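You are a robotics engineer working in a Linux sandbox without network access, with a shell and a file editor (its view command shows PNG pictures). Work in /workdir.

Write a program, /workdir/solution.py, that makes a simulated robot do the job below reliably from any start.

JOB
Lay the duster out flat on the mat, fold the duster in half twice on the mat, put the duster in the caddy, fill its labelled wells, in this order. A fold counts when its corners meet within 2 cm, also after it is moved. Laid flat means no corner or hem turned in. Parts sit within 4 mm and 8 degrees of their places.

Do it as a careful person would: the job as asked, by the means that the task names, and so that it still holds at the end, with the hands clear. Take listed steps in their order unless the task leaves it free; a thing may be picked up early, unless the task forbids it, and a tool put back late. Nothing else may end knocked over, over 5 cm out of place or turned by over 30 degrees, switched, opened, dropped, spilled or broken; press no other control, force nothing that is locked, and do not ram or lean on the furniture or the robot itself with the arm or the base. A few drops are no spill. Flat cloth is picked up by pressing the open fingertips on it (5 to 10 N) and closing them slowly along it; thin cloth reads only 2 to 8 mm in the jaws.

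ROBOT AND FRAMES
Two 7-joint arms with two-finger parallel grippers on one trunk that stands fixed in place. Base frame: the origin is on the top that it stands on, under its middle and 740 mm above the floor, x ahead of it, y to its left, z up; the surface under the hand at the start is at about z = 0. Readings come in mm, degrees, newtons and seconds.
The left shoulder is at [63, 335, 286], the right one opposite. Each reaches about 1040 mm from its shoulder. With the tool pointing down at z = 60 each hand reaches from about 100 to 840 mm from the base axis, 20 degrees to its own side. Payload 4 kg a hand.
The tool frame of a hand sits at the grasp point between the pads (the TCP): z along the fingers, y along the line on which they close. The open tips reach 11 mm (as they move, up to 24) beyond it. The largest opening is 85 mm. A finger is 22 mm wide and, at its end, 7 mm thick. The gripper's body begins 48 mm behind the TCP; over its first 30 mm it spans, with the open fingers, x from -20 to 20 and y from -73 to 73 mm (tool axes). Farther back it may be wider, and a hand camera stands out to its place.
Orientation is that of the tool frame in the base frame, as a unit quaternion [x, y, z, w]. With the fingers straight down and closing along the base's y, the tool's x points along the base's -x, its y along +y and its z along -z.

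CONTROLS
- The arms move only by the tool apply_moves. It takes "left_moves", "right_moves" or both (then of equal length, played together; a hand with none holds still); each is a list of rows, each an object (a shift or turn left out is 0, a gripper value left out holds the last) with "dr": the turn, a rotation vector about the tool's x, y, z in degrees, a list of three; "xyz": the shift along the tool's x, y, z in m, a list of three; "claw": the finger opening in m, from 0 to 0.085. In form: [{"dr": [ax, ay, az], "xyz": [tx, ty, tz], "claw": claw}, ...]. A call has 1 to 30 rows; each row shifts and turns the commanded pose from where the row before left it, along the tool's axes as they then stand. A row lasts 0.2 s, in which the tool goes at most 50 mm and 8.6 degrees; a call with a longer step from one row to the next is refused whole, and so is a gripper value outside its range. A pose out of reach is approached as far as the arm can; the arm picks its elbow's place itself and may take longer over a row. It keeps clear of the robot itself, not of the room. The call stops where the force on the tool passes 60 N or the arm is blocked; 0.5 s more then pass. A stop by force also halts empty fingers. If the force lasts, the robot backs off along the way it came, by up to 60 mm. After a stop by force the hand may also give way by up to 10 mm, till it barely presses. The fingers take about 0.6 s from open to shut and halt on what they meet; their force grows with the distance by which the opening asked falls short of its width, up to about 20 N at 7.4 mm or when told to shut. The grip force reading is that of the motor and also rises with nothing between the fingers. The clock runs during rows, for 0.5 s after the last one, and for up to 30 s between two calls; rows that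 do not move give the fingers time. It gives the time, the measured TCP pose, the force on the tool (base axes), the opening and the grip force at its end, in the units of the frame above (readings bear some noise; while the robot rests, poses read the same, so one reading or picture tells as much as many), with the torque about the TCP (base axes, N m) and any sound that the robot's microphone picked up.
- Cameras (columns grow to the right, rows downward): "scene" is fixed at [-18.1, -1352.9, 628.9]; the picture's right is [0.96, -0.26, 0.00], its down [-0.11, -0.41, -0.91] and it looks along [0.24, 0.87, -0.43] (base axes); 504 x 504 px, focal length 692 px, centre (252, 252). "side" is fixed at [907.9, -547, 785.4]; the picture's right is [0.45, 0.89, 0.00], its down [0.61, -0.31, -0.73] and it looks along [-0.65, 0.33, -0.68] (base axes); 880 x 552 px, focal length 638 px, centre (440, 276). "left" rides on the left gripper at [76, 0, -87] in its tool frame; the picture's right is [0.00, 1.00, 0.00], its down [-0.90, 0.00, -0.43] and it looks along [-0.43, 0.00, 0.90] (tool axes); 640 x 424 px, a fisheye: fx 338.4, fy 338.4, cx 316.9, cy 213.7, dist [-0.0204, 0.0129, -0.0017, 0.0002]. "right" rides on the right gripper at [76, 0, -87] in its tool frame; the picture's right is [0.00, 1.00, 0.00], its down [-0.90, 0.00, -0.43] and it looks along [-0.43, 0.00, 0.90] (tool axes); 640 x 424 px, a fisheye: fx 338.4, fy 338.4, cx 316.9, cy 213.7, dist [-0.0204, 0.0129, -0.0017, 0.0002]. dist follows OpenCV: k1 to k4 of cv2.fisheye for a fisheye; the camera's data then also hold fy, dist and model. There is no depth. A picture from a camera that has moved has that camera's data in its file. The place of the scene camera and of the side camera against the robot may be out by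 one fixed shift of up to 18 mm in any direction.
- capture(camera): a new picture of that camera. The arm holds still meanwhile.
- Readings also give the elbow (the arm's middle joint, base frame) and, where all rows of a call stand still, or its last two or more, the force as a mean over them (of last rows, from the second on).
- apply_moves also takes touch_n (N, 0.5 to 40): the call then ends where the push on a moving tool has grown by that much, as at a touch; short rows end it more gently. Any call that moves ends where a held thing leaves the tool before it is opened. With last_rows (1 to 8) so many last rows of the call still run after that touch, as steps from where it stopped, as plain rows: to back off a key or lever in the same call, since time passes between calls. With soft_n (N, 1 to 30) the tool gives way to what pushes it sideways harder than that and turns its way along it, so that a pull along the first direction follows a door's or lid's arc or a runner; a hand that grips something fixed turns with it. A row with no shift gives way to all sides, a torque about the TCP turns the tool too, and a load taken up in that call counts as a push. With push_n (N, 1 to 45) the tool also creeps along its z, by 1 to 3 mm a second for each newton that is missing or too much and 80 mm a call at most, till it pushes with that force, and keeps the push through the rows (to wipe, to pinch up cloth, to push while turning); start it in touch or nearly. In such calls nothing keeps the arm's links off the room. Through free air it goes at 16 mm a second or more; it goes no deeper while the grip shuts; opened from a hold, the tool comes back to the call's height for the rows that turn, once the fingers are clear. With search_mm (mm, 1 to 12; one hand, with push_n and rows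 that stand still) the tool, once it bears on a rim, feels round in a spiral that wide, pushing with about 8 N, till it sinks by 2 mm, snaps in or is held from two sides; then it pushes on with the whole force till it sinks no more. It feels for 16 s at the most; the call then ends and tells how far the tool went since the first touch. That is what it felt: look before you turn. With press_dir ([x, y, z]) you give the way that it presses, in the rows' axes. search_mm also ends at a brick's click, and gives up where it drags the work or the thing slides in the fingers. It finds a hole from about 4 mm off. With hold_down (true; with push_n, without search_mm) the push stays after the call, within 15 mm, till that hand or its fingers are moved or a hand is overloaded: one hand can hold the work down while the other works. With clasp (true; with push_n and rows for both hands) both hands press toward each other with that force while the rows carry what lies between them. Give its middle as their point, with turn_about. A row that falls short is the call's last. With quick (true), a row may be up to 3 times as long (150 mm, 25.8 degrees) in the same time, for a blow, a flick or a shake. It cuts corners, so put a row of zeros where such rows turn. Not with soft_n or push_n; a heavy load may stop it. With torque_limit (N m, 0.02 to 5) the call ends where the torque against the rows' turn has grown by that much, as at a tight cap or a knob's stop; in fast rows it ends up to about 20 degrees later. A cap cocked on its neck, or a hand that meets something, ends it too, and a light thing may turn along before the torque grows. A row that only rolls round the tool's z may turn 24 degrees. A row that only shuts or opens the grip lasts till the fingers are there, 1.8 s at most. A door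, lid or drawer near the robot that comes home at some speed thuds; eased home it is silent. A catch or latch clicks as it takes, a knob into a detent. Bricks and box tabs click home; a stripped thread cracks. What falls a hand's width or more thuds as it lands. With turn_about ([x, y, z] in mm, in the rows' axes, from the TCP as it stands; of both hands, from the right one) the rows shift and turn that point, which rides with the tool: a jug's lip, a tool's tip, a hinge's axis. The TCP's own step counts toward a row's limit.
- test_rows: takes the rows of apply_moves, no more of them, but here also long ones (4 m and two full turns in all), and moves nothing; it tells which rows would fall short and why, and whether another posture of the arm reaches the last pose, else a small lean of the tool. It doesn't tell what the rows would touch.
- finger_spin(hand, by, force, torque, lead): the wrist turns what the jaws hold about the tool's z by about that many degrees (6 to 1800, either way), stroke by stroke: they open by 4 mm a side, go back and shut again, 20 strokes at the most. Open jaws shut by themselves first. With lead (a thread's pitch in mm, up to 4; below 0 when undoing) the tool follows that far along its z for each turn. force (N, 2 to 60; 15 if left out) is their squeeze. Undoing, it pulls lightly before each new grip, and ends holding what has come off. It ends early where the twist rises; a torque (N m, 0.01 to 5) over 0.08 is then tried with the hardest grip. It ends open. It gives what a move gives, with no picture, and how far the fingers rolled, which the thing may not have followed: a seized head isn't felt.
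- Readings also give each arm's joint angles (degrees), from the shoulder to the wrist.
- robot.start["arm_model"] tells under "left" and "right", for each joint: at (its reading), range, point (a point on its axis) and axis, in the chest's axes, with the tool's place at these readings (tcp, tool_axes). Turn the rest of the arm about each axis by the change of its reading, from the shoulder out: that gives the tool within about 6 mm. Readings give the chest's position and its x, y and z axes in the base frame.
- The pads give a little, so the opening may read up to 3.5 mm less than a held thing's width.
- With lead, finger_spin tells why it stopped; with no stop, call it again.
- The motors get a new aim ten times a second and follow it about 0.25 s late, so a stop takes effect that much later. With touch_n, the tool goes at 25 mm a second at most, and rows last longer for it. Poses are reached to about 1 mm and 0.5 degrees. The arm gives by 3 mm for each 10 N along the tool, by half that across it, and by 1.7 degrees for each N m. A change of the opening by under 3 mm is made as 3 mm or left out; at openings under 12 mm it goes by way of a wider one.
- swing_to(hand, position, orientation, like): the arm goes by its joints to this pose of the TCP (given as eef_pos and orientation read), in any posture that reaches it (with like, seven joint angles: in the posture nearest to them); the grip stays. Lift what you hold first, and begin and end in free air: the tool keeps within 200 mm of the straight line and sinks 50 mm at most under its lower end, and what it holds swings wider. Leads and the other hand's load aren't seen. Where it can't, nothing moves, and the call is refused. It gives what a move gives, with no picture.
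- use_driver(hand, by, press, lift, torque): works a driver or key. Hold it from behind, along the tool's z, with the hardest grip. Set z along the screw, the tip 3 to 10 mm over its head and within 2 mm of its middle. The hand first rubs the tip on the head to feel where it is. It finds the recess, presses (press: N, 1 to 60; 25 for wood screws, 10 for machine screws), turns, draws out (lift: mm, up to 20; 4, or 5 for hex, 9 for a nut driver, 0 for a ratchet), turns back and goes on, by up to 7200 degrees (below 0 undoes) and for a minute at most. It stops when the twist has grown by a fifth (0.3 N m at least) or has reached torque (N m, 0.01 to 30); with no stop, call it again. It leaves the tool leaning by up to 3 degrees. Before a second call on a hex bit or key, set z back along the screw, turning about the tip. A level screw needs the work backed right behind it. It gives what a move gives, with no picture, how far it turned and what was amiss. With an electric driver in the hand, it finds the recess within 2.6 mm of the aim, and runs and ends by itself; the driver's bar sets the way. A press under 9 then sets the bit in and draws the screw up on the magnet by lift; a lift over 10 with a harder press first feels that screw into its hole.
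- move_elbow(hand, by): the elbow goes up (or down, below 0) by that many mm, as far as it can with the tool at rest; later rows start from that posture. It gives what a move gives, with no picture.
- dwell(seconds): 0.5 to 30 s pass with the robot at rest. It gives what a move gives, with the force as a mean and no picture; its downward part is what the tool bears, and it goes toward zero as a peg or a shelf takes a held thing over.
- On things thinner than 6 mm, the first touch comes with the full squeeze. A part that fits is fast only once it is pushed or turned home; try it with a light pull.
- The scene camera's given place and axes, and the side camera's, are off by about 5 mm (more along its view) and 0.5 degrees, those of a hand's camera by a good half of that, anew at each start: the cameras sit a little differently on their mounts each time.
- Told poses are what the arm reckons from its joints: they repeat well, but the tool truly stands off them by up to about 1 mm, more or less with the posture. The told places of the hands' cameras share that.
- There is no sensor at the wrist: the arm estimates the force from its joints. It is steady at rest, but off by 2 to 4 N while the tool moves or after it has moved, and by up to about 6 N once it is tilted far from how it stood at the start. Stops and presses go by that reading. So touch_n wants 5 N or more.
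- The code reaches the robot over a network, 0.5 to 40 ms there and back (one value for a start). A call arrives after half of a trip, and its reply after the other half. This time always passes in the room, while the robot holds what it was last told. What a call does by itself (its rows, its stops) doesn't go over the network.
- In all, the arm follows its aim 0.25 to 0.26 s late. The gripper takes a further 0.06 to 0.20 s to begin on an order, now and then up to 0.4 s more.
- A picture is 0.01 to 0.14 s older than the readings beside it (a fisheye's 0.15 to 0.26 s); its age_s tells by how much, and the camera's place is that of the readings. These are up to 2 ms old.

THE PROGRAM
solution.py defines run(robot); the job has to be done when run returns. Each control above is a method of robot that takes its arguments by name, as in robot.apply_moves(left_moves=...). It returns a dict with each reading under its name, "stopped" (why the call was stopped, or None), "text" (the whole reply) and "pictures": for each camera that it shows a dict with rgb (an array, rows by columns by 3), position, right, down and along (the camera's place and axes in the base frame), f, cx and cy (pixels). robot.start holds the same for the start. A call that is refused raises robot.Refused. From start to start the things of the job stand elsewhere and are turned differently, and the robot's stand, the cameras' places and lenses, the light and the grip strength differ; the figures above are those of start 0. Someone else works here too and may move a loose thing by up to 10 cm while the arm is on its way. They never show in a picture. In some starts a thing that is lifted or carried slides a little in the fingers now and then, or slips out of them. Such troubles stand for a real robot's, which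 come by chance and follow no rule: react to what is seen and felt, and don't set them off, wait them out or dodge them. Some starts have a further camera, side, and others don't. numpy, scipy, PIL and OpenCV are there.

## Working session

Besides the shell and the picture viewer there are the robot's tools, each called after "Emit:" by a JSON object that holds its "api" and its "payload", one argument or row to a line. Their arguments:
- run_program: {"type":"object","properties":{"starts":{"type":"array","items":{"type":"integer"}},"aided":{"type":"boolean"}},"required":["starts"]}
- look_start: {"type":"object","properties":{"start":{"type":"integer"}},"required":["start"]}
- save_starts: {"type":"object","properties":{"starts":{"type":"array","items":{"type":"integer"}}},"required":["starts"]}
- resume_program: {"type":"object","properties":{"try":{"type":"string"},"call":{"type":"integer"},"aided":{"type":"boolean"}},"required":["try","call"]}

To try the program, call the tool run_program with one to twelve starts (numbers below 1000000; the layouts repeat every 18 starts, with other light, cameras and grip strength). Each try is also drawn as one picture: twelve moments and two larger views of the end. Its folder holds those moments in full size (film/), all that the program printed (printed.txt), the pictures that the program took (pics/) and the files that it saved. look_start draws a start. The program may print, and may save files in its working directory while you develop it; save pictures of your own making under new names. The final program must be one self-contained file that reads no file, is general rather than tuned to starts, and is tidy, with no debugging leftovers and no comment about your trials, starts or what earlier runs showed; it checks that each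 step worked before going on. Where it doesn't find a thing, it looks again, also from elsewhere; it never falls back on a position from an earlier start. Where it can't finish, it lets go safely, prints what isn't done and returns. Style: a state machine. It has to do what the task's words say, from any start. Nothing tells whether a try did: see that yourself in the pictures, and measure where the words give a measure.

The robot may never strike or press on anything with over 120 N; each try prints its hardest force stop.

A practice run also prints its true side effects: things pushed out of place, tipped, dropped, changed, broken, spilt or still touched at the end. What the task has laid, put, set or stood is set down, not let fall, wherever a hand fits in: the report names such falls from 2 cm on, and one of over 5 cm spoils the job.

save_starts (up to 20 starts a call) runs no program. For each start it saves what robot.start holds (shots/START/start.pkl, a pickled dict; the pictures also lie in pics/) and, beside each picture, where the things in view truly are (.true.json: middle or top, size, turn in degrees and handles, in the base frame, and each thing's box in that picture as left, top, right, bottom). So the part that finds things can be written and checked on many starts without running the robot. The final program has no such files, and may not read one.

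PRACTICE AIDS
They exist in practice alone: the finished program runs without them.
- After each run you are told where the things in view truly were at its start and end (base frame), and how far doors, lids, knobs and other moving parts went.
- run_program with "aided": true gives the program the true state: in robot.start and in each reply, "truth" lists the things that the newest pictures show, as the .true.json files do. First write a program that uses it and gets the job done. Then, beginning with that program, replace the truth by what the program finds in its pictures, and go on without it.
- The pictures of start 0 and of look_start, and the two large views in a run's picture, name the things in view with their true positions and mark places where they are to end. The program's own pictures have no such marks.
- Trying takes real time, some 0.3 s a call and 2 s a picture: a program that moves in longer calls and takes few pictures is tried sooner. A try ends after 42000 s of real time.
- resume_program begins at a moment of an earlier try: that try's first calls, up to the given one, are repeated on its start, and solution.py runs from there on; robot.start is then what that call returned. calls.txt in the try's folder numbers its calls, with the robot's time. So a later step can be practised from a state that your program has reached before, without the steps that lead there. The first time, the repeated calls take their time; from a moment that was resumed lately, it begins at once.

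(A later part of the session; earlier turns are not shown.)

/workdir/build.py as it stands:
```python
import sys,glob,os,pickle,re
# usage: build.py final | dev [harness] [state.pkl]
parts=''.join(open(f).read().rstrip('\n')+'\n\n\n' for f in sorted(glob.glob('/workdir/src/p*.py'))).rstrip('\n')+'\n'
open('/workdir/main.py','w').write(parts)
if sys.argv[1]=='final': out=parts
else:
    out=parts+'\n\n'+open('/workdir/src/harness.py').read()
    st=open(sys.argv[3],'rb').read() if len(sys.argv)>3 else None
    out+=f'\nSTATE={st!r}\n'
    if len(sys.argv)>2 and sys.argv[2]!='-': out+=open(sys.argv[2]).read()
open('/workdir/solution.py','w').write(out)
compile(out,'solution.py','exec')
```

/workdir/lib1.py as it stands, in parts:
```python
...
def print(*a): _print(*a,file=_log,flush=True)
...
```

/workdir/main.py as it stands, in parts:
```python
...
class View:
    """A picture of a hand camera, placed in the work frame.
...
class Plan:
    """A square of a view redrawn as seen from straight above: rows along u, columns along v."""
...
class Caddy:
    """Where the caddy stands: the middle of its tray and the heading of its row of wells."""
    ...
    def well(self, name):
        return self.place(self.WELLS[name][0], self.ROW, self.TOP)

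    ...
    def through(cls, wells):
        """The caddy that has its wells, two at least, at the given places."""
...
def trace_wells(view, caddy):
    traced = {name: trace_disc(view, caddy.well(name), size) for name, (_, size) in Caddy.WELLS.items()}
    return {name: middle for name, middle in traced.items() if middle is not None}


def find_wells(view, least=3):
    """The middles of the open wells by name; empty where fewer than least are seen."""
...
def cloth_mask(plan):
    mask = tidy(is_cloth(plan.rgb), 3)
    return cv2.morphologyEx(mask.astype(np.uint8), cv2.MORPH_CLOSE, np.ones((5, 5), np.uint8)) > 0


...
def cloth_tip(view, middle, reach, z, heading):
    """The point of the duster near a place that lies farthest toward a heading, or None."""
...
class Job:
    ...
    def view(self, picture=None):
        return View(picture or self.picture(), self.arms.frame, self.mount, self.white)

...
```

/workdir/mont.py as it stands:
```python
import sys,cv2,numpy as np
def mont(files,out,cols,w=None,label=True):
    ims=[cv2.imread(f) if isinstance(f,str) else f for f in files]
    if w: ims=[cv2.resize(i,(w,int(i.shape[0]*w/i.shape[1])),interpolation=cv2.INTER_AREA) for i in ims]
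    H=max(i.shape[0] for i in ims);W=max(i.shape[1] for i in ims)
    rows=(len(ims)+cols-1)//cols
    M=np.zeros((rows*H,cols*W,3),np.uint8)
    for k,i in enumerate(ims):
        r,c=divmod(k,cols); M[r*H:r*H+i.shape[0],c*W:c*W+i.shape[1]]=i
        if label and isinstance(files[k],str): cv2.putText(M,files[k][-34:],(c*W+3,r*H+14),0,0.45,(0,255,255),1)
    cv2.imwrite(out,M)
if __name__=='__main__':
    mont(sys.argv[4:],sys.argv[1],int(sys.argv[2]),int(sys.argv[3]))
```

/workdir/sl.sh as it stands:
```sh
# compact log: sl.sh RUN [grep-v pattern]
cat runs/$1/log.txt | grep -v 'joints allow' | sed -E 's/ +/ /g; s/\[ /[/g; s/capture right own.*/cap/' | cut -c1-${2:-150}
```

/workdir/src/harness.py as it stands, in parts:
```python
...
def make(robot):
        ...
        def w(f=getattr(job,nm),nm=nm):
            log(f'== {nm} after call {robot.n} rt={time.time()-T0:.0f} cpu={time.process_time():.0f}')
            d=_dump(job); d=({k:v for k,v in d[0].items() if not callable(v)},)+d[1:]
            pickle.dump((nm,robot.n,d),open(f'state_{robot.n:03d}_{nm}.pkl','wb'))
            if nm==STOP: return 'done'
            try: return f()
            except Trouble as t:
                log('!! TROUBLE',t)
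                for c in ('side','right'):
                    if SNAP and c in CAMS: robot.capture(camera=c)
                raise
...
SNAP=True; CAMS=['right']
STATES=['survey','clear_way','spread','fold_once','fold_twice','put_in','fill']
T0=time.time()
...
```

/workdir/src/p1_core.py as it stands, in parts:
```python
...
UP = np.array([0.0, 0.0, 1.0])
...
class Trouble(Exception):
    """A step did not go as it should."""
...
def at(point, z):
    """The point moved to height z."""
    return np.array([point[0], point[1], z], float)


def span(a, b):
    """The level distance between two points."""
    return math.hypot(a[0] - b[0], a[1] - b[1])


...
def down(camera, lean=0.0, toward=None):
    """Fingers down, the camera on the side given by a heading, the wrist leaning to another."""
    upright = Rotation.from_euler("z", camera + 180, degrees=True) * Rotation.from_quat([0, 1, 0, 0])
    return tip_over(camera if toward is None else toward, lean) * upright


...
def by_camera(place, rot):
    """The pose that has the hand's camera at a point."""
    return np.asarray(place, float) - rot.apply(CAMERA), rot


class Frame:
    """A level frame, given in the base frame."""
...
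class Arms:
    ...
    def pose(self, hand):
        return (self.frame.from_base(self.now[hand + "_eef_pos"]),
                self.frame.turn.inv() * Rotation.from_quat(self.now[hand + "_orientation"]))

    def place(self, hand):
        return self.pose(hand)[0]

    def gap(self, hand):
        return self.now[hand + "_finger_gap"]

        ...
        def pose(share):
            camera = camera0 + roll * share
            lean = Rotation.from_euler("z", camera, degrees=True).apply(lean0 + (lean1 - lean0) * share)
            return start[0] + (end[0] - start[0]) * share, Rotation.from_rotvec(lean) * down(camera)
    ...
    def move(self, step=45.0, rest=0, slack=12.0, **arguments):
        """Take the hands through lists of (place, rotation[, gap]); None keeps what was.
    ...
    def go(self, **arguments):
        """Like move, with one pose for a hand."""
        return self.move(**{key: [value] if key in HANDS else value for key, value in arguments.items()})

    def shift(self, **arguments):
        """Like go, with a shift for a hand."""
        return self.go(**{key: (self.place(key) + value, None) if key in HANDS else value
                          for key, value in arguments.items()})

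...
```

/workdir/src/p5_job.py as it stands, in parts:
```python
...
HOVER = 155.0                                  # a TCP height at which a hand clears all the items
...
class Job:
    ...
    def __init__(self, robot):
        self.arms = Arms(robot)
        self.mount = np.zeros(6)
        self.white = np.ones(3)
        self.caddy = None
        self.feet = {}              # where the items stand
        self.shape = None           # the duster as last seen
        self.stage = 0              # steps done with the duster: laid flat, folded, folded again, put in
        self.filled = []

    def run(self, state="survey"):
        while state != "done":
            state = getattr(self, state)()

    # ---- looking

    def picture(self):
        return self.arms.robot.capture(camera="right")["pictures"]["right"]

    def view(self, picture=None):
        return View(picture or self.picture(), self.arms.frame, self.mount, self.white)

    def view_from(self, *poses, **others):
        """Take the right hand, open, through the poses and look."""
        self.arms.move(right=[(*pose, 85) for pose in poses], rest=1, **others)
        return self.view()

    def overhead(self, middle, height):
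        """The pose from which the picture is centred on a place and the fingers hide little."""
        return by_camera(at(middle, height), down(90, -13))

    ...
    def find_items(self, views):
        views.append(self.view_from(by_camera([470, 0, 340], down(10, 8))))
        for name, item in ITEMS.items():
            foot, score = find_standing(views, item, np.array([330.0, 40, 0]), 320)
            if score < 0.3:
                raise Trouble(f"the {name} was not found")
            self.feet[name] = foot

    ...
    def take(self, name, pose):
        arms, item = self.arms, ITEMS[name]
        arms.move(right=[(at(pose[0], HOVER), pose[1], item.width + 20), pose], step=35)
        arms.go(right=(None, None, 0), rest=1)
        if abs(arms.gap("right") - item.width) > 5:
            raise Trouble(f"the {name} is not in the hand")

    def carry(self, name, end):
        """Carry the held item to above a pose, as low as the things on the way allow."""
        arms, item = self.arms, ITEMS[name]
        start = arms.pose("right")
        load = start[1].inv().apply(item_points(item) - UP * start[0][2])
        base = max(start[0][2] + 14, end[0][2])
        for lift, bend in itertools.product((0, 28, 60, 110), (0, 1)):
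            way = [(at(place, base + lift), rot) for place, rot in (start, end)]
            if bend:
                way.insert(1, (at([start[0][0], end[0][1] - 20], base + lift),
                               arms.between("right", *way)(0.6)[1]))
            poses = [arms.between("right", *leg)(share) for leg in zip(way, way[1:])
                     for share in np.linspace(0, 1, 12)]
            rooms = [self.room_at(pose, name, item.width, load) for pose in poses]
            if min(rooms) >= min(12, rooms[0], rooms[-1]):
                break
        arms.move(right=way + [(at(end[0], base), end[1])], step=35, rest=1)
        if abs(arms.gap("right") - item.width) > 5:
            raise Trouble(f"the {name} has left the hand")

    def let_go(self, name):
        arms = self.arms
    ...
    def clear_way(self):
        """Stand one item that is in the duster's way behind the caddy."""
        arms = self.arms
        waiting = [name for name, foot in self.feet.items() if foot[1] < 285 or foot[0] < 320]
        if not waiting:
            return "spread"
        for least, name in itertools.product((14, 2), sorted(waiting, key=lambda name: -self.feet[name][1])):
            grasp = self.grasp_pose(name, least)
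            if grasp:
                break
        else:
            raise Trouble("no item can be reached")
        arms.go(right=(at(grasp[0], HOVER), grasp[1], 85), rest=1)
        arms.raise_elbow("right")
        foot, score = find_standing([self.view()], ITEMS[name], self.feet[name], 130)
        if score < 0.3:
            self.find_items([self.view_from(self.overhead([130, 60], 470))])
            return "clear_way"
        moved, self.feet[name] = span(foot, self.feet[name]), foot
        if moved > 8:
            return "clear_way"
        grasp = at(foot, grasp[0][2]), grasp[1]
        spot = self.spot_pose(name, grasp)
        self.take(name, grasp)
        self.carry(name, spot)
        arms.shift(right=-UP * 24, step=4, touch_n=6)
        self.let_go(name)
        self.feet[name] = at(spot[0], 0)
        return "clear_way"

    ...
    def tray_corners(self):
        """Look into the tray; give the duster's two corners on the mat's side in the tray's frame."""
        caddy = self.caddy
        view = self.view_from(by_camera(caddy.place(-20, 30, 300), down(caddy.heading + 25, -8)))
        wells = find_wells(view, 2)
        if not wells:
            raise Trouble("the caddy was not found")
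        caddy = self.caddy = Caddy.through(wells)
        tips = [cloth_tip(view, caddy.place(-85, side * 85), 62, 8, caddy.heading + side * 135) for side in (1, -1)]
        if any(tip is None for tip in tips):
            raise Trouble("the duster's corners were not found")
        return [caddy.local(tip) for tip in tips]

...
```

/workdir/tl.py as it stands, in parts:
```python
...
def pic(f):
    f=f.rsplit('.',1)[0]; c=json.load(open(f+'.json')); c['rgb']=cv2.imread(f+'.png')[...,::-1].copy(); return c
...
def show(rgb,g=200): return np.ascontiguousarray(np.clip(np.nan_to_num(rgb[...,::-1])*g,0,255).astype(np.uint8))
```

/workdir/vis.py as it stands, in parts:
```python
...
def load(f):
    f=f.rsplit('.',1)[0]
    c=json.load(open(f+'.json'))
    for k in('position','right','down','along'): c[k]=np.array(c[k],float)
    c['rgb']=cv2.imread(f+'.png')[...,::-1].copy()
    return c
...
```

```bash
cd /workdir && sh sl.sh 074_start0 260 | tail -40; cat tl.py
```

```text
#1 t=4.4 ap l [-42. 282.1 331.1] F=[4.2 0.7 3. ] gap=85.2 J=[43 -1 1 103 0 78 1] 
#1 t=4.4 ap r [467.8 102.7 149.3] F=[0.6 0. -1.5] gap=85.2 J=[3 30 10 99 -6 52 -122] 
 own [[390, -173, 12], [591, -160, 5], [585, 1, 5], [360, 28, 5]] D 298/298 open 0.34 top 55.0
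#2 cap
#3 t=7.8 ap r [466.8 103.2 300.7] F=[-0.1 0.7 0.3] gap=85.2 J=[-12 21 -13 82 5 77 -33] 
#4 cap
#5 t=10.5 ap r [468.1 102. 149.6] F=[0.8 0.8 3.2] gap=85.2 J=[-24 33 -30 98 19 54 34] 
#6 cap
 calibrate (array([-0.2, -0.3, -0.1, -0. , -0.1, -0.1]), 0.22504591570325239)
#7 t=14.1 ap r [117.9 -20.2 368.1] F=[-1.6 -0.9 -2.6] gap=85.2 J=[-28 -40 -22 116 -24 93 47] 
#8 cap
 find_mat (array([110.9, -101.4, 0. ]), np.float64(-44.869495494358105))
#9 t=17.4 ap r [384. -12.4 263.5] F=[1.5 1.3 -2.3] gap=85.2 J=[-57 17 -56 104 10 74 -37] 
#10 cap
 standing 52 [257. 46.3 0. ] 0.8
 standing 30 [283.8 173.3 0. ] 0.6
 standing 26 [317.4 -34. 0. ] 0.75
 standing 35 [283.9 -144.3 0. ] 0.49
== clear_way after call 10 rt=19 cpu=3
#11 t=20.9 ap r [282.3 176.4 155.4] F=[-0.4 2.3 0. ] gap=85.2 J=[-16 36 -58 107 36 58 -35] 
#12 t=24.1 sw r [282.1 176.1 155.9] F=[0.8 -0.8 -1.6] gap=85.2 J=[22 23 0 108 0 48 0] 
#13 cap
 standing 30 [283.2 172.5 0. ] 0.37
#14 t=25.6 ap r [282.4 174.7 52.8] F=[0.1 -0.6 -0.8] gap=50.0 J=[22 35 0 114 1 32 0] 
#15 t=26.9 ap r [282.4 174.7 53.3] F=[0.1 0.8 -1.6] gap=29.5 J=[22 35 0 114 0 32 -1] 
#16 t=30.1 ap r [588.2 308.9 68.1] F=[0.1 0.8 -1.5] gap=29.5 J=[4 65 5 40 -5 75 0] 
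#17 t=31.2 ap r [588.5 309.8 68.2] F=[0.3 1. -1.7] gap=29.5 J=[4 65 5 40 -4 75 0] stopped in row 3 (right hand): the force on the tool changed by as much as was asked; the commanded pose now lies on the row's line, as far along as the tool got
#18 t=32.5 ap r [588.5 309.8 68.2] F=[0.4 1.2 -1.7] gap=48.5 J=[4 65 5 40 -4 75 0] 
#19 t=33.7 ap r [588.3 308.9 154.3] F=[-0.4 2.5 -1.7] gap=48.5 J=[4 62 5 32 -4 86 0] 
== clear_way after call 19 rt=35 cpu=3
#20 t=36.6 ap r [255.1 49.6 154.7] F=[2.2 0.4 -1.1] gap=85.2 J=[11 10 -7 129 2 41 13] 
#21 cap
 standing 52 [257.2 44.7 0. ] 0.81
#22 t=38.4 ap r [255.7 47.7 38.3] F=[-0.5 -0.4 -0.7] gap=72.5 J=[14 29 -3 138 6 13 9] 
#23 t=40.2 ap r [256.5 47.9 38.5] F=[-0.9 -0.1 -1.1] gap=52.8 J=[14 29 -3 138 6 13 9] 
#24 t=44.1 ap r [516.3 307.7 50.6] F=[1.2 -1.9 -0.9] gap=0.0 J=[11 59 9 59 -9 63 -17] stopped in row 17 (right hand): the held thing left the tool; the commanded pose is now the measured one
!! TROUBLE a move was stopped: stopped in row 17 (right hand): the held thing left the tool; the commanded pose is now the measured one
#25 capture side own [[390, -173, 12], [591, -160, 5], [585, 1, 5], [360, 28, 5]] D 298/298 open 0.34 top 55.0
#26 cap
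== end rt=47
import json,glob,sys,time
from main import *
import main
from mont import mont
np.set_printoptions(precision=2,suppress=True,linewidth=200)
UV=Frame((110,-103,0),-45)
def pic(f):
    f=f.rsplit('.',1)[0]; c=json.load(open(f+'.json')); c['rgb']=cv2.imread(f+'.png')[...,::-1].copy(); return c
def pics(D,cam='right'): return [pic(f) for f in sorted(glob.glob(D+f'/pics/*_{cam}.png'))]
def truth(s):
    th={}
    for f in glob.glob(f'/workdir/shots/{s%18}/pics/*.true.json'):
        for t in json.load(open(f))['things']: th[t['name']+('_top' if 'top' in t else '')]=t
    return th
NAMES={'oil':'tool oil dropper','polish':'polish tin','grease':'grease stick','brush':'round brush'}
def show(rgb,g=200): return np.ascontiguousarray(np.clip(np.nan_to_num(rgb[...,::-1])*g,0,255).astype(np.uint8))
```

```bash
cd /workdir && ls runs/074_start0 runs/074_start0/pics runs/074_start0/film; python mont.py /tmp/m.png 2 800 $(ls runs/074_start0/pics/*side.png | tail -1) $(ls runs/074_start0/pics/*right.png | tail -1) $(ls runs/074_start3/pics/*side.png | tail -1) $(ls runs/074_start3/pics/*right.png | tail -1); cat runs/074_start0/calls.txt | tail -5 | cut -c1-300
```

```text
runs/074_start0:
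calls.txt
film
film.png
log.txt
pics
printed.txt
solution.py
state_000_survey.pkl
state_010_clear_way.pkl
state_019_clear_way.pkl
truth_002.json
truth_004.json
truth_006.json
truth_008.json
truth_010.json
truth_013.json
truth_021.json
truth_025.json
truth_026.json

runs/074_start0/film:
00_0s.png
01_8s.png
02_8s.png
03_14s.png
04_21s.png
05_27s.png
06_27s.png
07_33s.png
08_38s.png
09_44s.png
10_44s.png
11_44s.png

runs/074_start0/pics:
000_left.json
000_left.png
000_right.json
000_right.png
000_scene.json
000_scene.png
000_side.json
000_side.png
002_right.json
002_right.png
005_right.json
005_right.png
007_right.json
007_right.png
010_right.json
010_right.png
012_right.json
012_right.png
016_right.json
016_right.png
026_right.json
026_right.png
032_side.json
032_side.png
033_right.json
033_right.png
22 38.4 s apply_moves
23 40.2 s apply_moves
24 44.1 s apply_moves
25 44.1 s capture
26 44.1 s capture
```

View /tmp/m.png

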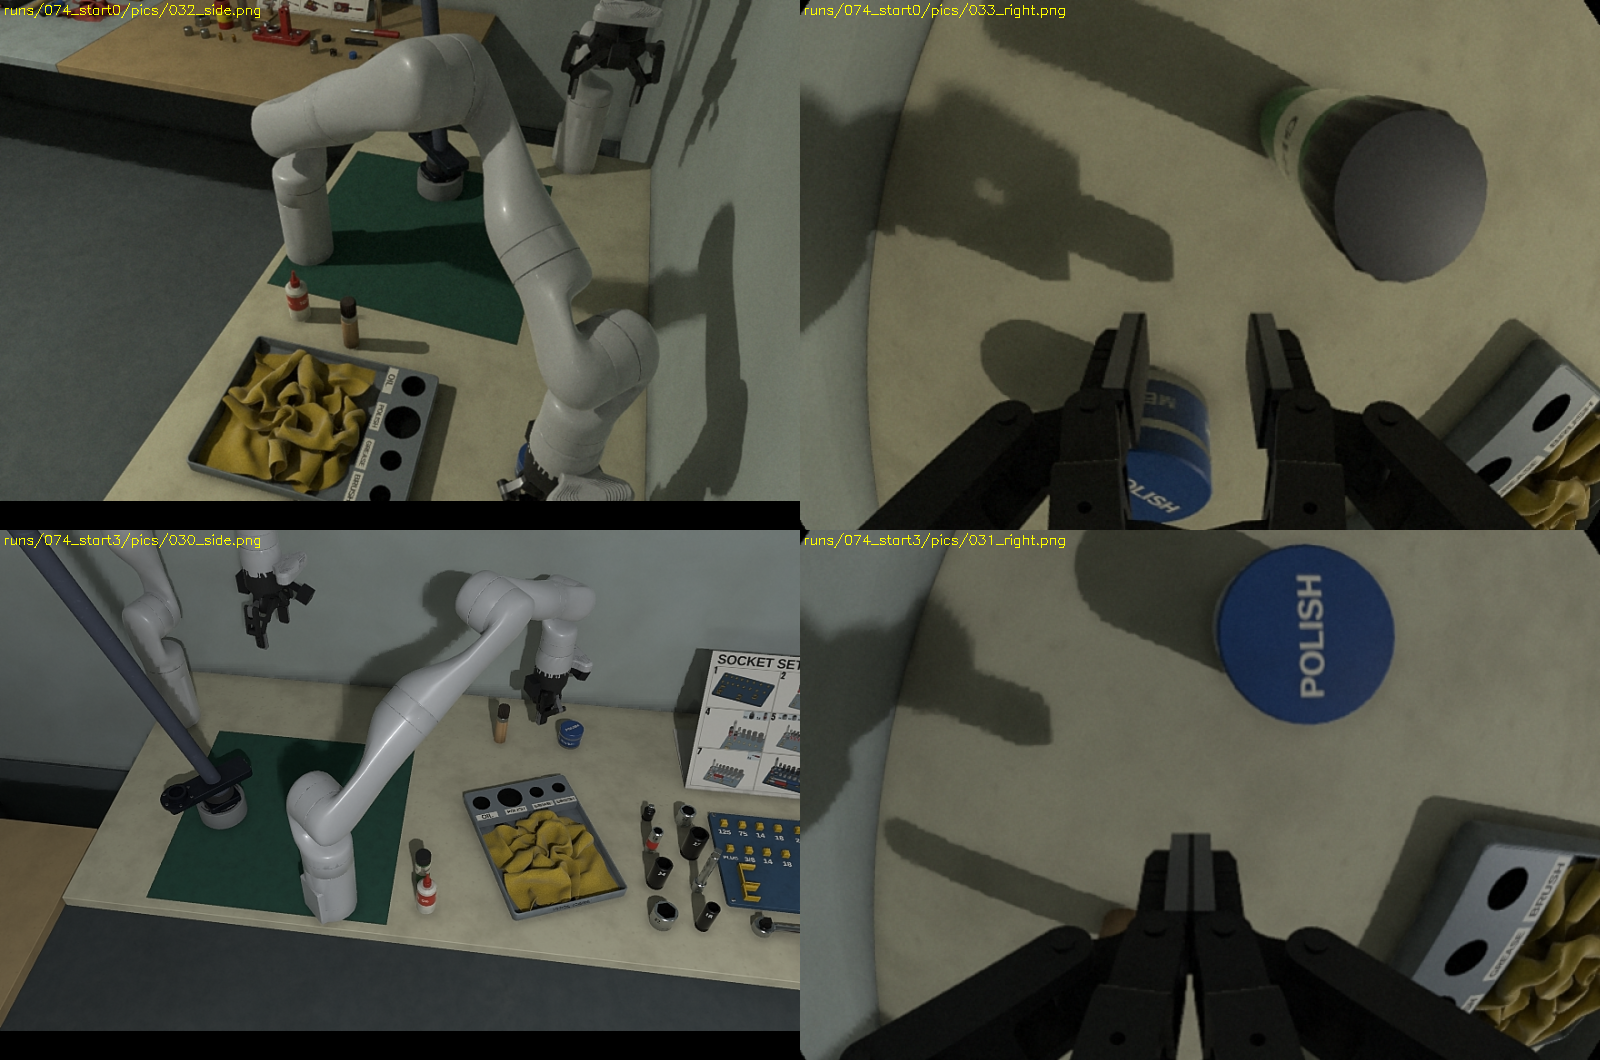

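```bash
cd /workdir && python - <<'E'
import re
p='src/p5_job.py'; s=open(p).read()
s=s.replace('''        while state != "done":
            state = getattr(self, state)()
''','''        while state != "done":
            try:
                state = getattr(self, state)()
            except Trouble as trouble:
                self.troubles.append(trouble)
                if len(self.troubles) > 3 or state != "clear_way":
                    return
                state = "recover"

    def recover(self):
        arms = self.arms
        arms.go(right=(None, None, min(85, arms.gap("right") + 20)), rest=1)
        arms.go(right=(at(arms.place("right"), max(HOVER, arms.place("right")[2])), None))
        self.find_items([self.view_from(by_camera([400, 130, 380], down(-50, 5))),
                         self.view_from(self.overhead([220, 60], 470))])
        return "clear_way"
''')
s=s.replace("        self.filled = []\n","        self.filled = []\n        self.troubles = []\n")
s=s.replace("arms.shift(right=-UP * 24, step=4, touch_n=6)","arms.go(right=(spot[0] - UP, None), step=5, touch_n=20)")
s=s.replace("arms.move(right=way + [(at(end[0], base), end[1])], step=35, rest=1)","arms.move(right=way + [(at(end[0], base), end[1])], step=25, rest=1)")
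open(p,'w').write(s)
p='src/harness.py'; s=open(p).read()
s=s.replace("STATES=['survey',","STATES=['recover','survey',")
s=s.replace("if not callable(v)},)","if not callable(v) and k!='troubles'},)")
open(p,'w').write(s)
E
python build.py dev
```

```text
(no output)
```

Emit:
{"api": "run_program", "payload": {
  "starts": [0,3],
  "aided": true
}}

```text
start 0: the program ran to its end; ended at 104 s after 61 calls; force stops 0; side effects: none; picture: runs/075_start0/film.png
truly, at the start (base frame, mm): duster middle [408.0, -481.0, 17.0], its own corners [[263.0, -501.0, 12.0], [415.0, -634.0, 5.0], [525.0, -516.0, 5.0], [384.0, -338.0, 5.0]], 34% lying open; mat top [110.0, -103.0, 2.0], turned 45.0 degrees; caddy top [406.0, -480.0, 4.0], turned 48.0 degrees; caddy middle [432.0, -451.0, 13.0], turned -42.0 degrees; tool oil dropper middle [211.0, -404.0, 54.0], turned 60.0 degrees; polish tin middle [324.0, -250.0, 24.0], turned -98.0 degrees; grease stick middle [433.0, -179.0, 40.0], turned -55.0 degrees; round brush middle [311.0, -349.0, 53.0], turned -49.0 degrees; deep twenty-four socket middle [585.0, -682.0, 33.0], turned -57.0 degrees; spark plug socket middle [641.0, -623.0, 32.0], turned -66.0 degrees; short thirty-two socket middle [524.0, -744.0, 19.0], turned 151.0 degrees; tall socket extension middle [639.0, -740.0, 63.0], turned -75.0 degrees; deep eighteen socket middle [576.0, -797.0, 33.0], turned 165.0 degrees; drive adaptor middle [705.0, -565.0, 20.0], turned -58.0 degrees; deep twenty-seven socket middle [699.0, -679.0, 33.0], turned -60.0 degrees; short twenty-four socket middle [756.0, -619.0, 19.0], turned 175.0 degrees
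truly, at the end (base frame, mm): duster middle [408.0, -481.0, 17.0], its own corners [[263.0, -501.0, 12.0], [415.0, -634.0, 5.0], [525.0, -516.0, 5.0], [384.0, -338.0, 5.0]], 34% lying open; mat top [110.0, -103.0, 2.0], turned 45.0 degrees; caddy top [406.0, -480.0, 4.0], turned 48.0 degrees; caddy middle [432.0, -451.0, 13.0], turned -42.0 degrees; tool oil dropper middle [590.0, -151.0, 54.0], turned -153.0 degrees; polish tin middle [692.0, -254.0, 23.0], turned -121.0 degrees; grease stick middle [742.0, -304.0, 40.0], turned -77.0 degrees; round brush middle [696.0, -113.0, 13.0], turned -103.0 degrees; deep twenty-four socket middle [585.0, -682.0, 33.0], turned -57.0 degrees; spark plug socket middle [641.0, -623.0, 32.0], turned -66.0 degrees; short thirty-two socket middle [524.0, -744.0, 19.0], turned 151.0 degrees; drive adaptor middle [705.0, -565.0, 20.0], turned -58.0 degrees

start 3: the program ran to its end; ended at 70 s after 43 calls; force stops 0; side effects: none; picture: runs/075_start3/film.png
truly, at the start (base frame, mm): duster middle [456.0, -515.0, 17.0], its own corners [[326.0, -582.0, 12.0], [513.0, -657.0, 5.0], [578.0, -510.0, 5.0], [387.0, -387.0, 5.0]], 35% lying open; mat top [110.0, -103.0, 2.0], turned 45.0 degrees; caddy top [454.0, -515.0, 4.0], turned 67.0 degrees; caddy middle [469.0, -479.0, 13.0], turned -23.0 degrees; tool oil dropper middle [194.0, -448.0, 54.0], turned -1.0 degrees; polish tin middle [360.0, -206.0, 24.0], turned 28.0 degrees; grease stick middle [229.0, -393.0, 40.0], turned -55.0 degrees; round brush middle [353.0, -292.0, 53.0], turned -21.0 degrees; spark plug socket middle [641.0, -623.0, 32.0], turned -66.0 degrees; deep twenty-four socket middle [585.0, -682.0, 33.0], turned -57.0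 degrees; drive adaptor middle [705.0, -565.0, 20.0], turned -58.0 degrees; short thirty-two socket middle [524.0, -744.0, 19.0], turned 151.0 degrees; tall socket extension middle [639.0, -740.0, 63.0], turned -75.0 degrees; deep twenty-seven socket middle [699.0, -679.0, 33.0], turned -60.0 degrees; deep eighteen socket middle [576.0, -797.0, 33.0], turned 165.0 degrees
truly, at the end (base frame, mm): duster middle [456.0, -515.0, 17.0], its own corners [[326.0, -582.0, 12.0], [513.0, -657.0, 5.0], [578.0, -510.0, 5.0], [387.0, -387.0, 5.0]], 35% lying open; mat top [110.0, -103.0, 2.0], turned 45.0 degrees; caddy top [454.0, -515.0, 4.0], turned 67.0 degrees; caddy middle [469.0, -479.0, 13.0], turned -23.0 degrees; tool oil dropper middle [194.0, -448.0, 54.0], turned -1.0 degrees; polish tin middle [743.0, -302.0, 23.0], turned -10.0 degrees; grease stick middle [282.0, -371.0, 15.0], turned -63.0 degrees; round brush middle [691.0, -252.0, 53.0], turned -43.0 degrees; spark plug socket middle [641.0, -623.0, 32.0], turned -66.0 degrees; deep twenty-four socket middle [585.0, -682.0, 33.0], turned -57.0 degrees
```

```bash
cd /workdir && sh sl.sh 075_start0 170 | tail -n +18 | grep -v ' cap$'; echo; sh sl.sh 075_start3 170 | tail -n +34 | grep -v ' cap$'
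```

```text
 standing 26 [317.8 -32.1 0. ] 0.77
 standing 35 [285.5 -142.2 0. ] 0.47
== clear_way after call 10 rt=19 cpu=3
#11 t=20.9 ap r [283. 175.4 154.7] F=[-0.4 2.1 -0.4] gap=85.2 J=[-16 37 -58 106 37 58 -36] 
#12 t=24.2 sw r [283.2 175. 155. ] F=[1.3 -0.3 -1.1] gap=85.2 J=[22 24 0 108 0 49 0] 
 standing 30 [283.4 174.7 0. ] 0.36
#14 t=25.8 ap r [282.6 175.5 53.1] F=[0.7 0.8 -0.7] gap=50.0 J=[22 35 0 114 0 31 0] 
#15 t=27.6 ap r [282.6 175.5 53.3] F=[0.6 0.8 -0.7] gap=29.5 J=[22 35 0 114 0 31 0] 
#16 t=31.6 ap r [590.3 304.8 65.6] F=[0.8 0.1 -1.7] gap=29.5 J=[3 65 5 41 -5 74 0] 
#17 t=32.7 ap r [589.9 304.5 53.6] F=[0. -0.1 -1.2] gap=29.5 J=[3 66 5 42 -5 72 0] 
#18 t=34.0 ap r [589.8 304.4 53.4] F=[-0.1 0.1 -1.4] gap=48.5 J=[4 66 5 42 -5 72 0] 
#19 t=35.2 ap r [590.5 304.1 154.5] F=[0.1 -1.3 -1. ] gap=48.5 J=[3 61 5 33 -5 86 0] 
== clear_way after call 19 rt=37 cpu=3
#20 t=38.2 ap r [255.5 49.3 157.1] F=[-1.1 -0.4 -0.6] gap=85.2 J=[11 10 -6 129 1 42 13] 
 standing 52 [257.7 46.6 0. ] 0.81
#22 t=39.9 ap r [256.8 46.5 37.9] F=[-1.1 -1.2 -1.2] gap=72.5 J=[14 29 -3 137 6 14 10] 
#23 t=41.4 ap r [256.8 46.6 38.1] F=[-0.9 -0.9 -1.4] gap=0.0 J=[14 29 -3 138 6 14 10] 
!! TROUBLE the polish is not in the hand
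#24 capture side own [[390, -173, 12], [591, -160, 5], [585, 1, 5], [360, 28, 5]] D 298/298 open 0.34 top 55.0
== recover after call 25 rt=45 cpu=3
#26 t=42.6 ap r [256.8 46.6 38.1] F=[-0.9 -1.1 -1.4] gap=20.0 J=[14 29 -3 138 6 14 10] 
#27 t=43.7 ap r [256.3 47. 155.4] F=[-0.7 0.3 -2.3] gap=20.0 J=[10 10 -8 129 2 41 14] 
#28 t=47.7 ap r [345.7 194.9 298.6] F=[0.2 -0.1 -1.4] gap=85.2 J=[24 19 16 86 -10 75 -101] 
#30 t=52.0 ap r [218.8 6.4 369. ] F=[1.1 1.1 0.1] gap=85.2 J=[36 -23 15 113 1 77 22] 
#32 t=55.0 ap r [383.7 -14.8 264.5] F=[0.5 -2.1 -0.6] gap=85.2 J=[11 10 29 106 -8 73 -15] 
 standing 52 [302.4 104.2 0. ] 0.81
 standing 30 [589.4 305.6 0. ] 0.47
 standing 26 [317.4 -32.1 0. ] 0.63
 standing 35 [284.5 -142.1 0. ] 0.48
== clear_way after call 33 rt=59 cpu=5
#34 t=58.2 ap r [300.8 104.2 154.6] F=[1.4 -0.3 -0.7] gap=85.2 J=[31 18 21 118 -8 46 -36] 
 standing 52 [301.5 104.1 0. ] 0.78
#36 t=59.8 ap r [302. 105. 38.] F=[-0.5 -0.6 -0.3] gap=72.5 J=[24 33 13 125 -18 23 -26] 
#37 t=61.6 ap r [301.8 104.5 38.4] F=[0.6 0.2 0.7] gap=52.0 J=[23 33 13 125 -18 23 -26] 
#38 t=66.2 ap r [517.5 304.6 53.1] F=[0.2 -0.1 -2.4] gap=52.0 J=[14 58 16 60 -15 63 -28] 
#39 t=67.5 ap r [517.7 305. 38.4] F=[2.7 0.4 2.3] gap=52.0 J=[14 59 16 61 -16 62 -28] 
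#40 t=68.8 ap r [518. 304.8 37.5] F=[2.7 1. -0.8] gap=70.0 J=[14 60 16 61 -16 61 -28] 
#41 t=70.2 ap r [517.1 305.1 155. ] F=[-0.8 0.6 -1.6] gap=70.0 J=[13 52 17 54 -14 76 -30] 
== clear_way after call 41 rt=73 cpu=5
#42 t=72.9 ap r [317.3 -32. 154.8] F=[-0.8 -0.9 1. ] gap=85.2 J=[16 6 23 134 -4 40 -24] 
 standing 26 [316.8 -32. 0. ] 0.79
#44 t=74.3 ap r [316.1 -32.2 65.6] F=[0.7 0.7 -0.2] gap=46.0 J=[7 22 15 141 -18 19 -11] 
#45 t=75.7 ap r [316.3 -32.5 66.6] F=[0.3 0.1 0.3] gap=27.2 J=[7 22 15 141 -18 19 -11] 
#46 t=80.6 ap r [445.8 304.8 80.6] F=[-0.4 -0.5 -2. ] gap=26.5 J=[22 51 18 71 -17 60 -31] 
#47 t=82.0 ap r [450.1 307.2 75.4] F=[2.7 -1.8 11.4] gap=26.5 J=[21 52 18 71 -17 59 -31] 
#48 t=83.7 ap r [450.1 307.2 75.1] F=[0.4 -0.6 -1.6] gap=44.5 J=[21 52 18 71 -17 59 -31] 
#49 t=84.8 ap r [446.8 305.9 145.1] F=[0.6 -1.8 -1.2] gap=44.8 J=[22 47 19 67 -15 68 -33] 
== clear_way after call 49 rt=89 cpu=5
#50 t=88.0 ap r [281.8 -141.4 158. ] F=[-0.1 -1.8 1.2] gap=85.2 J=[-5 11 24 132 -4 58 6] 
 standing 35 [285.1 -143.1 0. ] 0.62
#52 t=89.4 ap r [284.3 -142.8 61.4] F=[0.8 -0.1 1.8] gap=55.2 J=[-10 29 21 138 -14 36 18] 
#53 t=90.7 ap r [284.4 -143. 61.7] F=[0.7 0. 1.6] gap=35.5 J=[-10 29 21 138 -14 36 18] 
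#54 t=96.1 ap r [373.5 305.5 77.2] F=[2.5 0.4 -2.1] gap=35.5 J=[25 48 -8 83 33 54 69] 
#55 t=97.4 ap r [374.3 305. 61.7] F=[1.6 1.5 -0.9] gap=35.5 J=[25 49 -8 84 33 52 68] 
#56 t=98.5 ap r [374.1 305.2 60.5] F=[2.2 0.8 -0.9] gap=53.5 J=[25 49 -7 84 33 52 68] 
#57 t=99.7 ap r [374.3 305.5 155.6] F=[0.1 1.6 -1.3] gap=53.5 J=[24 42 -10 79 30 64 74] 
== clear_way after call 57 rt=104 cpu=5
== spread after call 57 rt=104 cpu=5
#58 t=104.0 ap r [397.2 -56.9 202. ] F=[-0.3 0.6 -1.7] gap=85.2 J=[-4 2 15 127 -2 43 2] 
 cloth_tip None
 cloth_tip None
!! TROUBLE the duster's corners were not found
#60 capture side own [[390, -173, 12], [591, -160, 5], [585, 1, 5], [360, 28, 5]] D 298/298 open 0.34 top 55.0
== end rt=110

#21 t=37.0 ap r [305.1 36.8 66.2] F=[0.6 -0.2 1.7] gap=45.9 J=[-7 26 -18 133 20 23 -20] 
#22 t=38.2 ap r [305.3 37. 66.9] F=[0. -0.4 2. ] gap=26.7 J=[-7 26 -18 133 20 23 -20] 
#23 t=43.1 ap r [515. 304.3 80.9] F=[-1.4 0.7 0.3] gap=26.7 J=[2 57 -12 59 11 66 -28] 
#24 t=44.5 ap r [514.9 304.3 66.8] F=[-0.3 -0.6 2.5] gap=26.7 J=[2 58 -12 59 11 64 -28] 
#25 t=45.6 ap r [514.1 304.1 64.8] F=[1.3 0. -0.1] gap=44.3 J=[2 58 -12 60 11 64 -28] 
#26 t=46.8 ap r [514.1 304.3 155.8] F=[-0.3 0.6 -0.3] gap=44.3 J=[2 52 -14 53 11 75 -28] 
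== clear_way after call 26 rt=50 cpu=3
#27 t=50.0 ap r [289.8 -125.2 154.5] F=[1.8 2.4 -0.5] gap=85.3 J=[-17 17 -26 131 23 61 12] 
 standing 30 [289.4 -119.4 0. ] 0.39
#29 t=51.5 ap r [289.3 -122.4 54.1] F=[0.5 2.1 -0.3] gap=50.5 J=[-9 36 -19 136 38 42 -6] 
#30 t=52.9 ap r [289.3 -122.5 54.2] F=[0.5 2.2 -0.1] gap=29.2 J=[-9 35 -19 136 38 42 -6] 
#31 t=54.6 ap r [322.2 -32.7 96.6] F=[3. 1.8 -0.1] gap=0.0 J=[-4 33 -26 122 35 58 6] stopped in row 7 (right hand): the held thing left the tool; the commanded pose is no
!! TROUBLE a move was stopped: stopped in row 7 (right hand): the held thing left the tool; the commanded pose is now the measured one
#32 capture side own [[491, -186, 12], [677, -107, 5], [619, 43, 5], [397, -5, 5]] D 298/298 open 0.35 top 55.0
== recover after call 33 rt=59 cpu=3
#34 t=56.0 ap r [322.1 -32.5 96.5] F=[2.7 1.4 0.2] gap=20.0 J=[-4 33 -26 122 35 58 6] 
#35 t=57.0 ap r [322.1 -32.7 155.5] F=[2.1 -0.2 -1.9] gap=20.0 J=[-6 25 -29 119 29 67 14] 
#36 t=61.5 ap r [344.5 191.9 299.4] F=[1.2 -2.5 -1.6] gap=85.3 J=[10 18 -3 86 -4 74 -106] 
#38 t=66.0 ap r [219.2 1.6 368.3] F=[2.5 1.3 -0.6] gap=85.3 J=[13 -22 3 113 -7 78 36] 
#40 t=69.0 ap r [384.3 -16.8 263.7] F=[-1.5 -1.1 0.2] gap=85.3 J=[-7 10 8 105 -4 73 -19] 
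 standing 52 [589.4 307.4 0. ] 0.5
 standing 30 [453.8 83.7 0. ] 0.16
!! TROUBLE the grease was not found
#42 capture side own [[491, -186, 12], [677, -107, 5], [619, 43, 5], [397, -5, 5]] D 298/298 open 0.35 top 55.0
== end rt=75
```

```bash
cd /workdir && grep -A14 '^#46' runs/075_start0/log.txt | cut -c1-420; ls runs/075_start0/pics | grep png | tr '\n' ' '; ls runs/075_start0/film; python mont.py /tmp/m.png 2 800 $(ls runs/075_start0/pics/*side.png | tail -1) $(ls runs/075_start0/pics/*right.png | tail -2 | head -1) $(ls runs/075_start3/pics/*side.png | tail -1) $(ls runs/075_start3/pics/*right.png | tail -3 | head -1)
```

```text
#46 t=80.6 ap r [445.8 304.8  80.6] F=[-0.4 -0.5 -2. ] gap=26.5 J=[ 22  51  18  71 -17  60 -31] 
     > right joints allow a turn about the tool's z of: [170.0, -250.0]
#47 t=82.0 ap r [450.1 307.2  75.4] F=[ 2.7 -1.8 11.4] gap=26.5 J=[ 21  52  18  71 -17  59 -31] 
     > right joints allow a turn about the tool's z of: [170.0, -250.0]
#48 t=83.7 ap r [450.1 307.2  75.1] F=[ 0.4 -0.6 -1.6] gap=44.5 J=[ 21  52  18  71 -17  59 -31] 
     > right joints allow a turn about the tool's z of: [170.0, -250.0]
#49 t=84.8 ap r [446.8 305.9 145.1] F=[ 0.6 -1.8 -1.2] gap=44.8 J=[ 22  47  19  67 -15  68 -33] 
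     > right joints allow a turn about the tool's z of: [160.0, -240.0]
== clear_way after call 49 rt=89 cpu=5
#50 t=88.0 ap r [ 281.8 -141.4  158. ] F=[-0.1 -1.8  1.2] gap=85.2 J=[ -5  11  24 132  -4  58   6] 
     > right joints allow a turn about the tool's z of: [280.0, -180.0]
#51 capture right own [[390, -173, 12], [591, -160, 5], [585, 1, 5], [360, 28, 5]] D 298/298 open 0.34 top 55.0
   standing 35 [ 285.1 -143.1    0. ] 0.62
#52 t=89.4 ap r [ 284.3 -142.8   61.4] F=[ 0.8 -0.1  1.8] gap=55.2 J=[-10  29  21 138 -14  36  18] 
     > right joints allow a turn about the tool's z of: [280.0, -280.0]
000_left.png 000_right.png 000_scene.png 000_side.png 002_right.png 005_right.png 007_right.png 010_right.png 012_right.png 016_right.png 027_right.png 030_side.png 031_right.png 036_right.png 039_right.png 041_right.png 044_right.png 054_right.png 064_right.png 074_right.png 075_side.png 076_right.png 00_0s.png
01_8s.png
02_21s.png
03_28s.png
04_38s.png
05_44s.png
06_58s.png
07_66s.png
08_81s.png
09_88s.png
10_104s.png
11_104s.png
```

View /tmp/m.png

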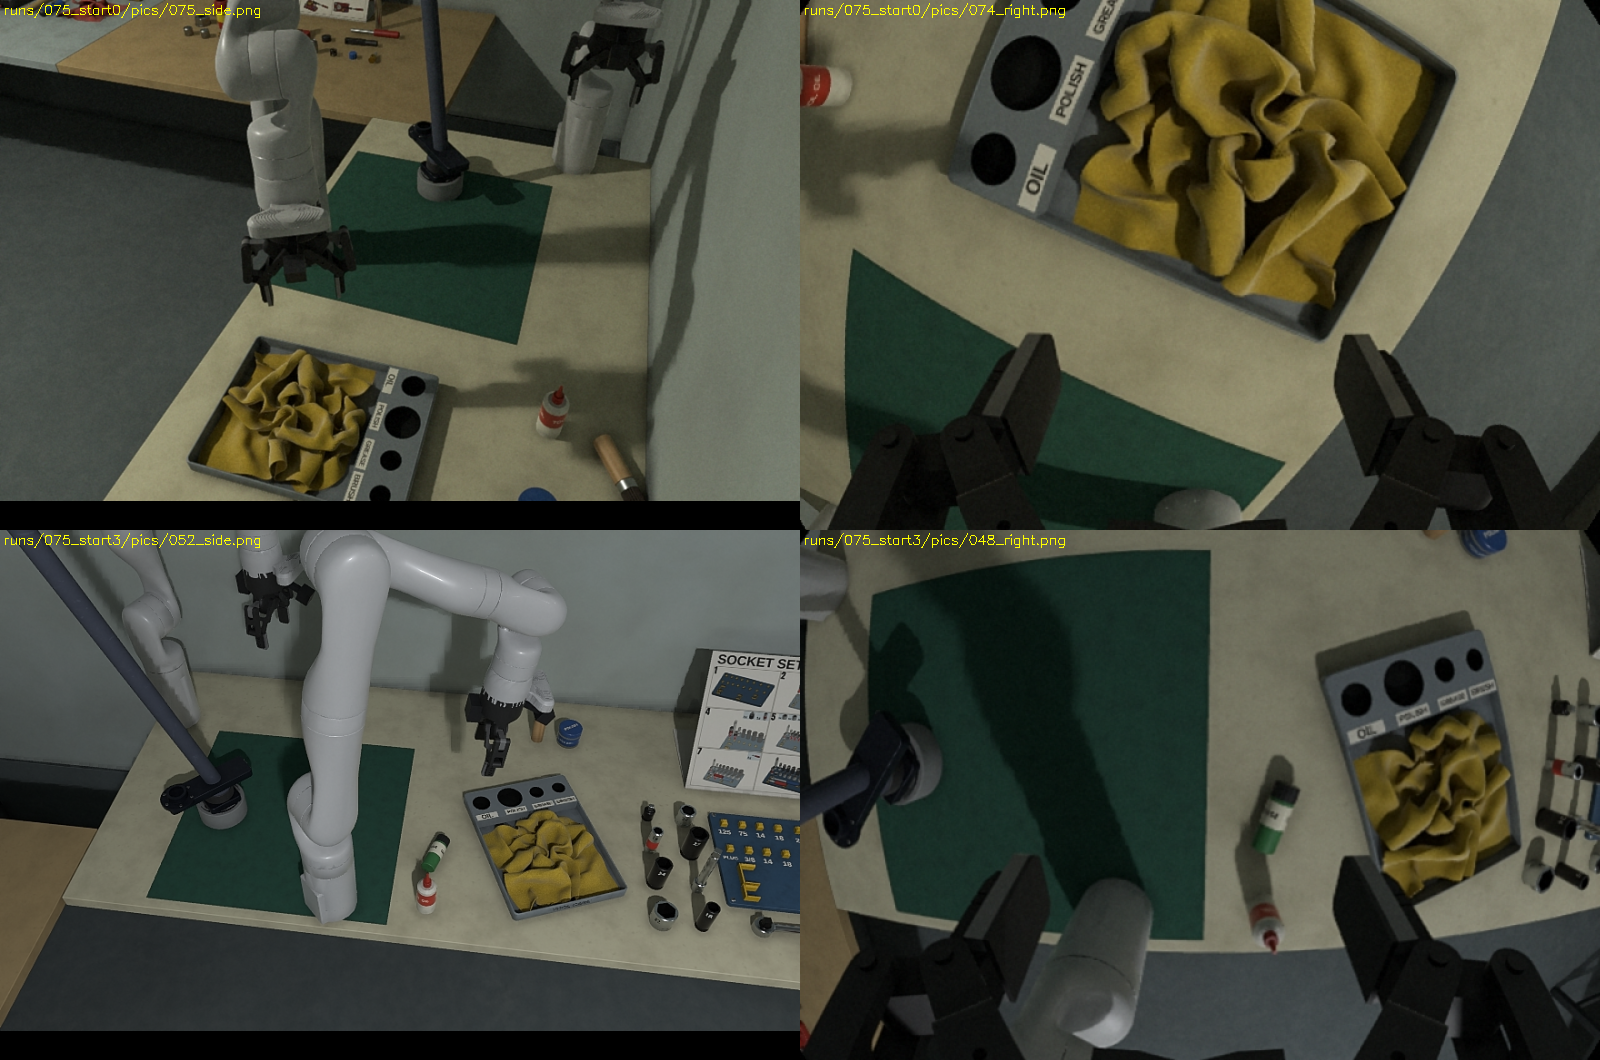

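```bash
cd /workdir && cat >> tl.py <<'E'
import pickle
def state(D,n=None):
    fs=sorted(glob.glob(D+'/state_*.pkl')); f=fs[-1] if n is None else [x for x in fs if f'state_{n:03d}' in x][0]
    nm,k,(d,fr,model)=pickle.load(open(f,'rb'))
    class S: pass
    s=S()
    for k,v in d.items():
        if isinstance(v,tuple) and v and isinstance(v[0],str) and v[0]=='obj': o=object.__new__(getattr(main,v[1])); o.__dict__=v[2]; v=o
        setattr(s,k,v)
    s.frame=Frame(); s.frame.__dict__=fr; s.model=model
    s.view=lambda n,cam='right': View(pic(f'{D}/pics/{n:03d}_{cam}.png'),s.frame,s.mount if cam=='right' else np.zeros(6),s.white)
    return s
E
cat > t9.py <<'E'
from tl import *
s=state('runs/075_start0'); v=s.view(74); print(s.white,s.mount,s.caddy.middle,s.caddy.heading)
w=find_wells(v,2); print(w); c=Caddy.through(w); print(c.middle,c.heading)
p=Plan(v,c.middle,200,8,0.7)
cv2.imwrite('/tmp/a.png',np.hstack([show(p.rgb),np.dstack([cloth_mask(p)*255]*3).astype(np.uint8)]))
E
python t9.py
```

```text
[138.58 133.43 103.18] [ 0.13 -0.16  0.1   0.05 -0.15  0.07] [475.3  -57.14   0.  ] 2.319549639218375
{'polish': array([448.25, 100.34,  26.  ]), 'grease': array([384.45,  97.43,  26.  ])}
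[417.78 258.12   0.  ] -177.38280024783876
```

View /tmp/a.png

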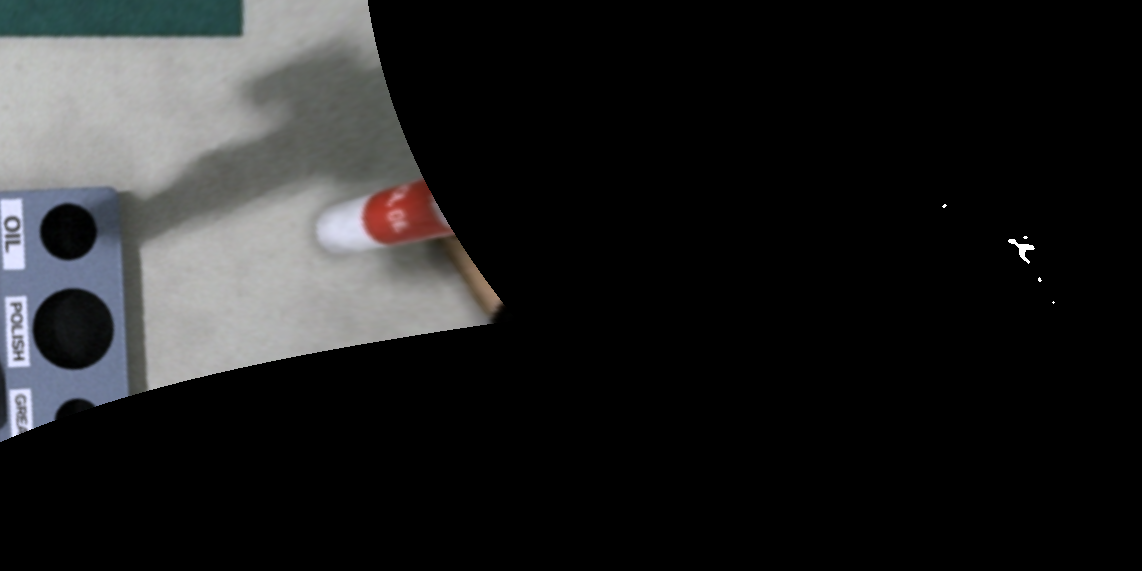

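```bash
cd /workdir && python - <<'E'
p='src/p5_job.py'; s=open(p).read()
old=s[s.index("        caddy = self.caddy\n        view = self.view_from(by_camera(caddy.place(-20, 30, 300)"):s.index("        tips = [cloth_tip(view, caddy.place(-85")]
s=s.replace(old,'''        caddy = self.caddy
        view = self.view_from(by_camera(caddy.place(-20, 30, 300), down(caddy.heading + 15, -12)))
        wells = trace_wells(view, caddy)
        if len(wells) < 2 or any(span(place, caddy.well(name)) > 4 for name, place in wells.items()):
            raise Trouble("the caddy is not where it was")
''')
s=s.replace('''        arms.move(right=[(at(pose[0], HOVER), pose[1], item.width + 20), pose], step=35)
        arms.go(right=(None, None, 0), rest=1)
''','''        arms.go(right=(at(pose[0], HOVER), pose[1], item.width + 20))
        if arms.go(right=pose, step=10, touch_n=15):
            raise Trouble(f"the hand met something at the {name}")
        self.view()
        arms.go(right=(None, None, 0), rest=1)
''')
s=s.replace('''            raise Trouble(f"the {name} has left the hand")
''','''            raise Trouble(f"the {name} has left the hand")
        self.view()
''')
open(p,'w').write(s)
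E
python build.py dev
```

```text
(no output)
```

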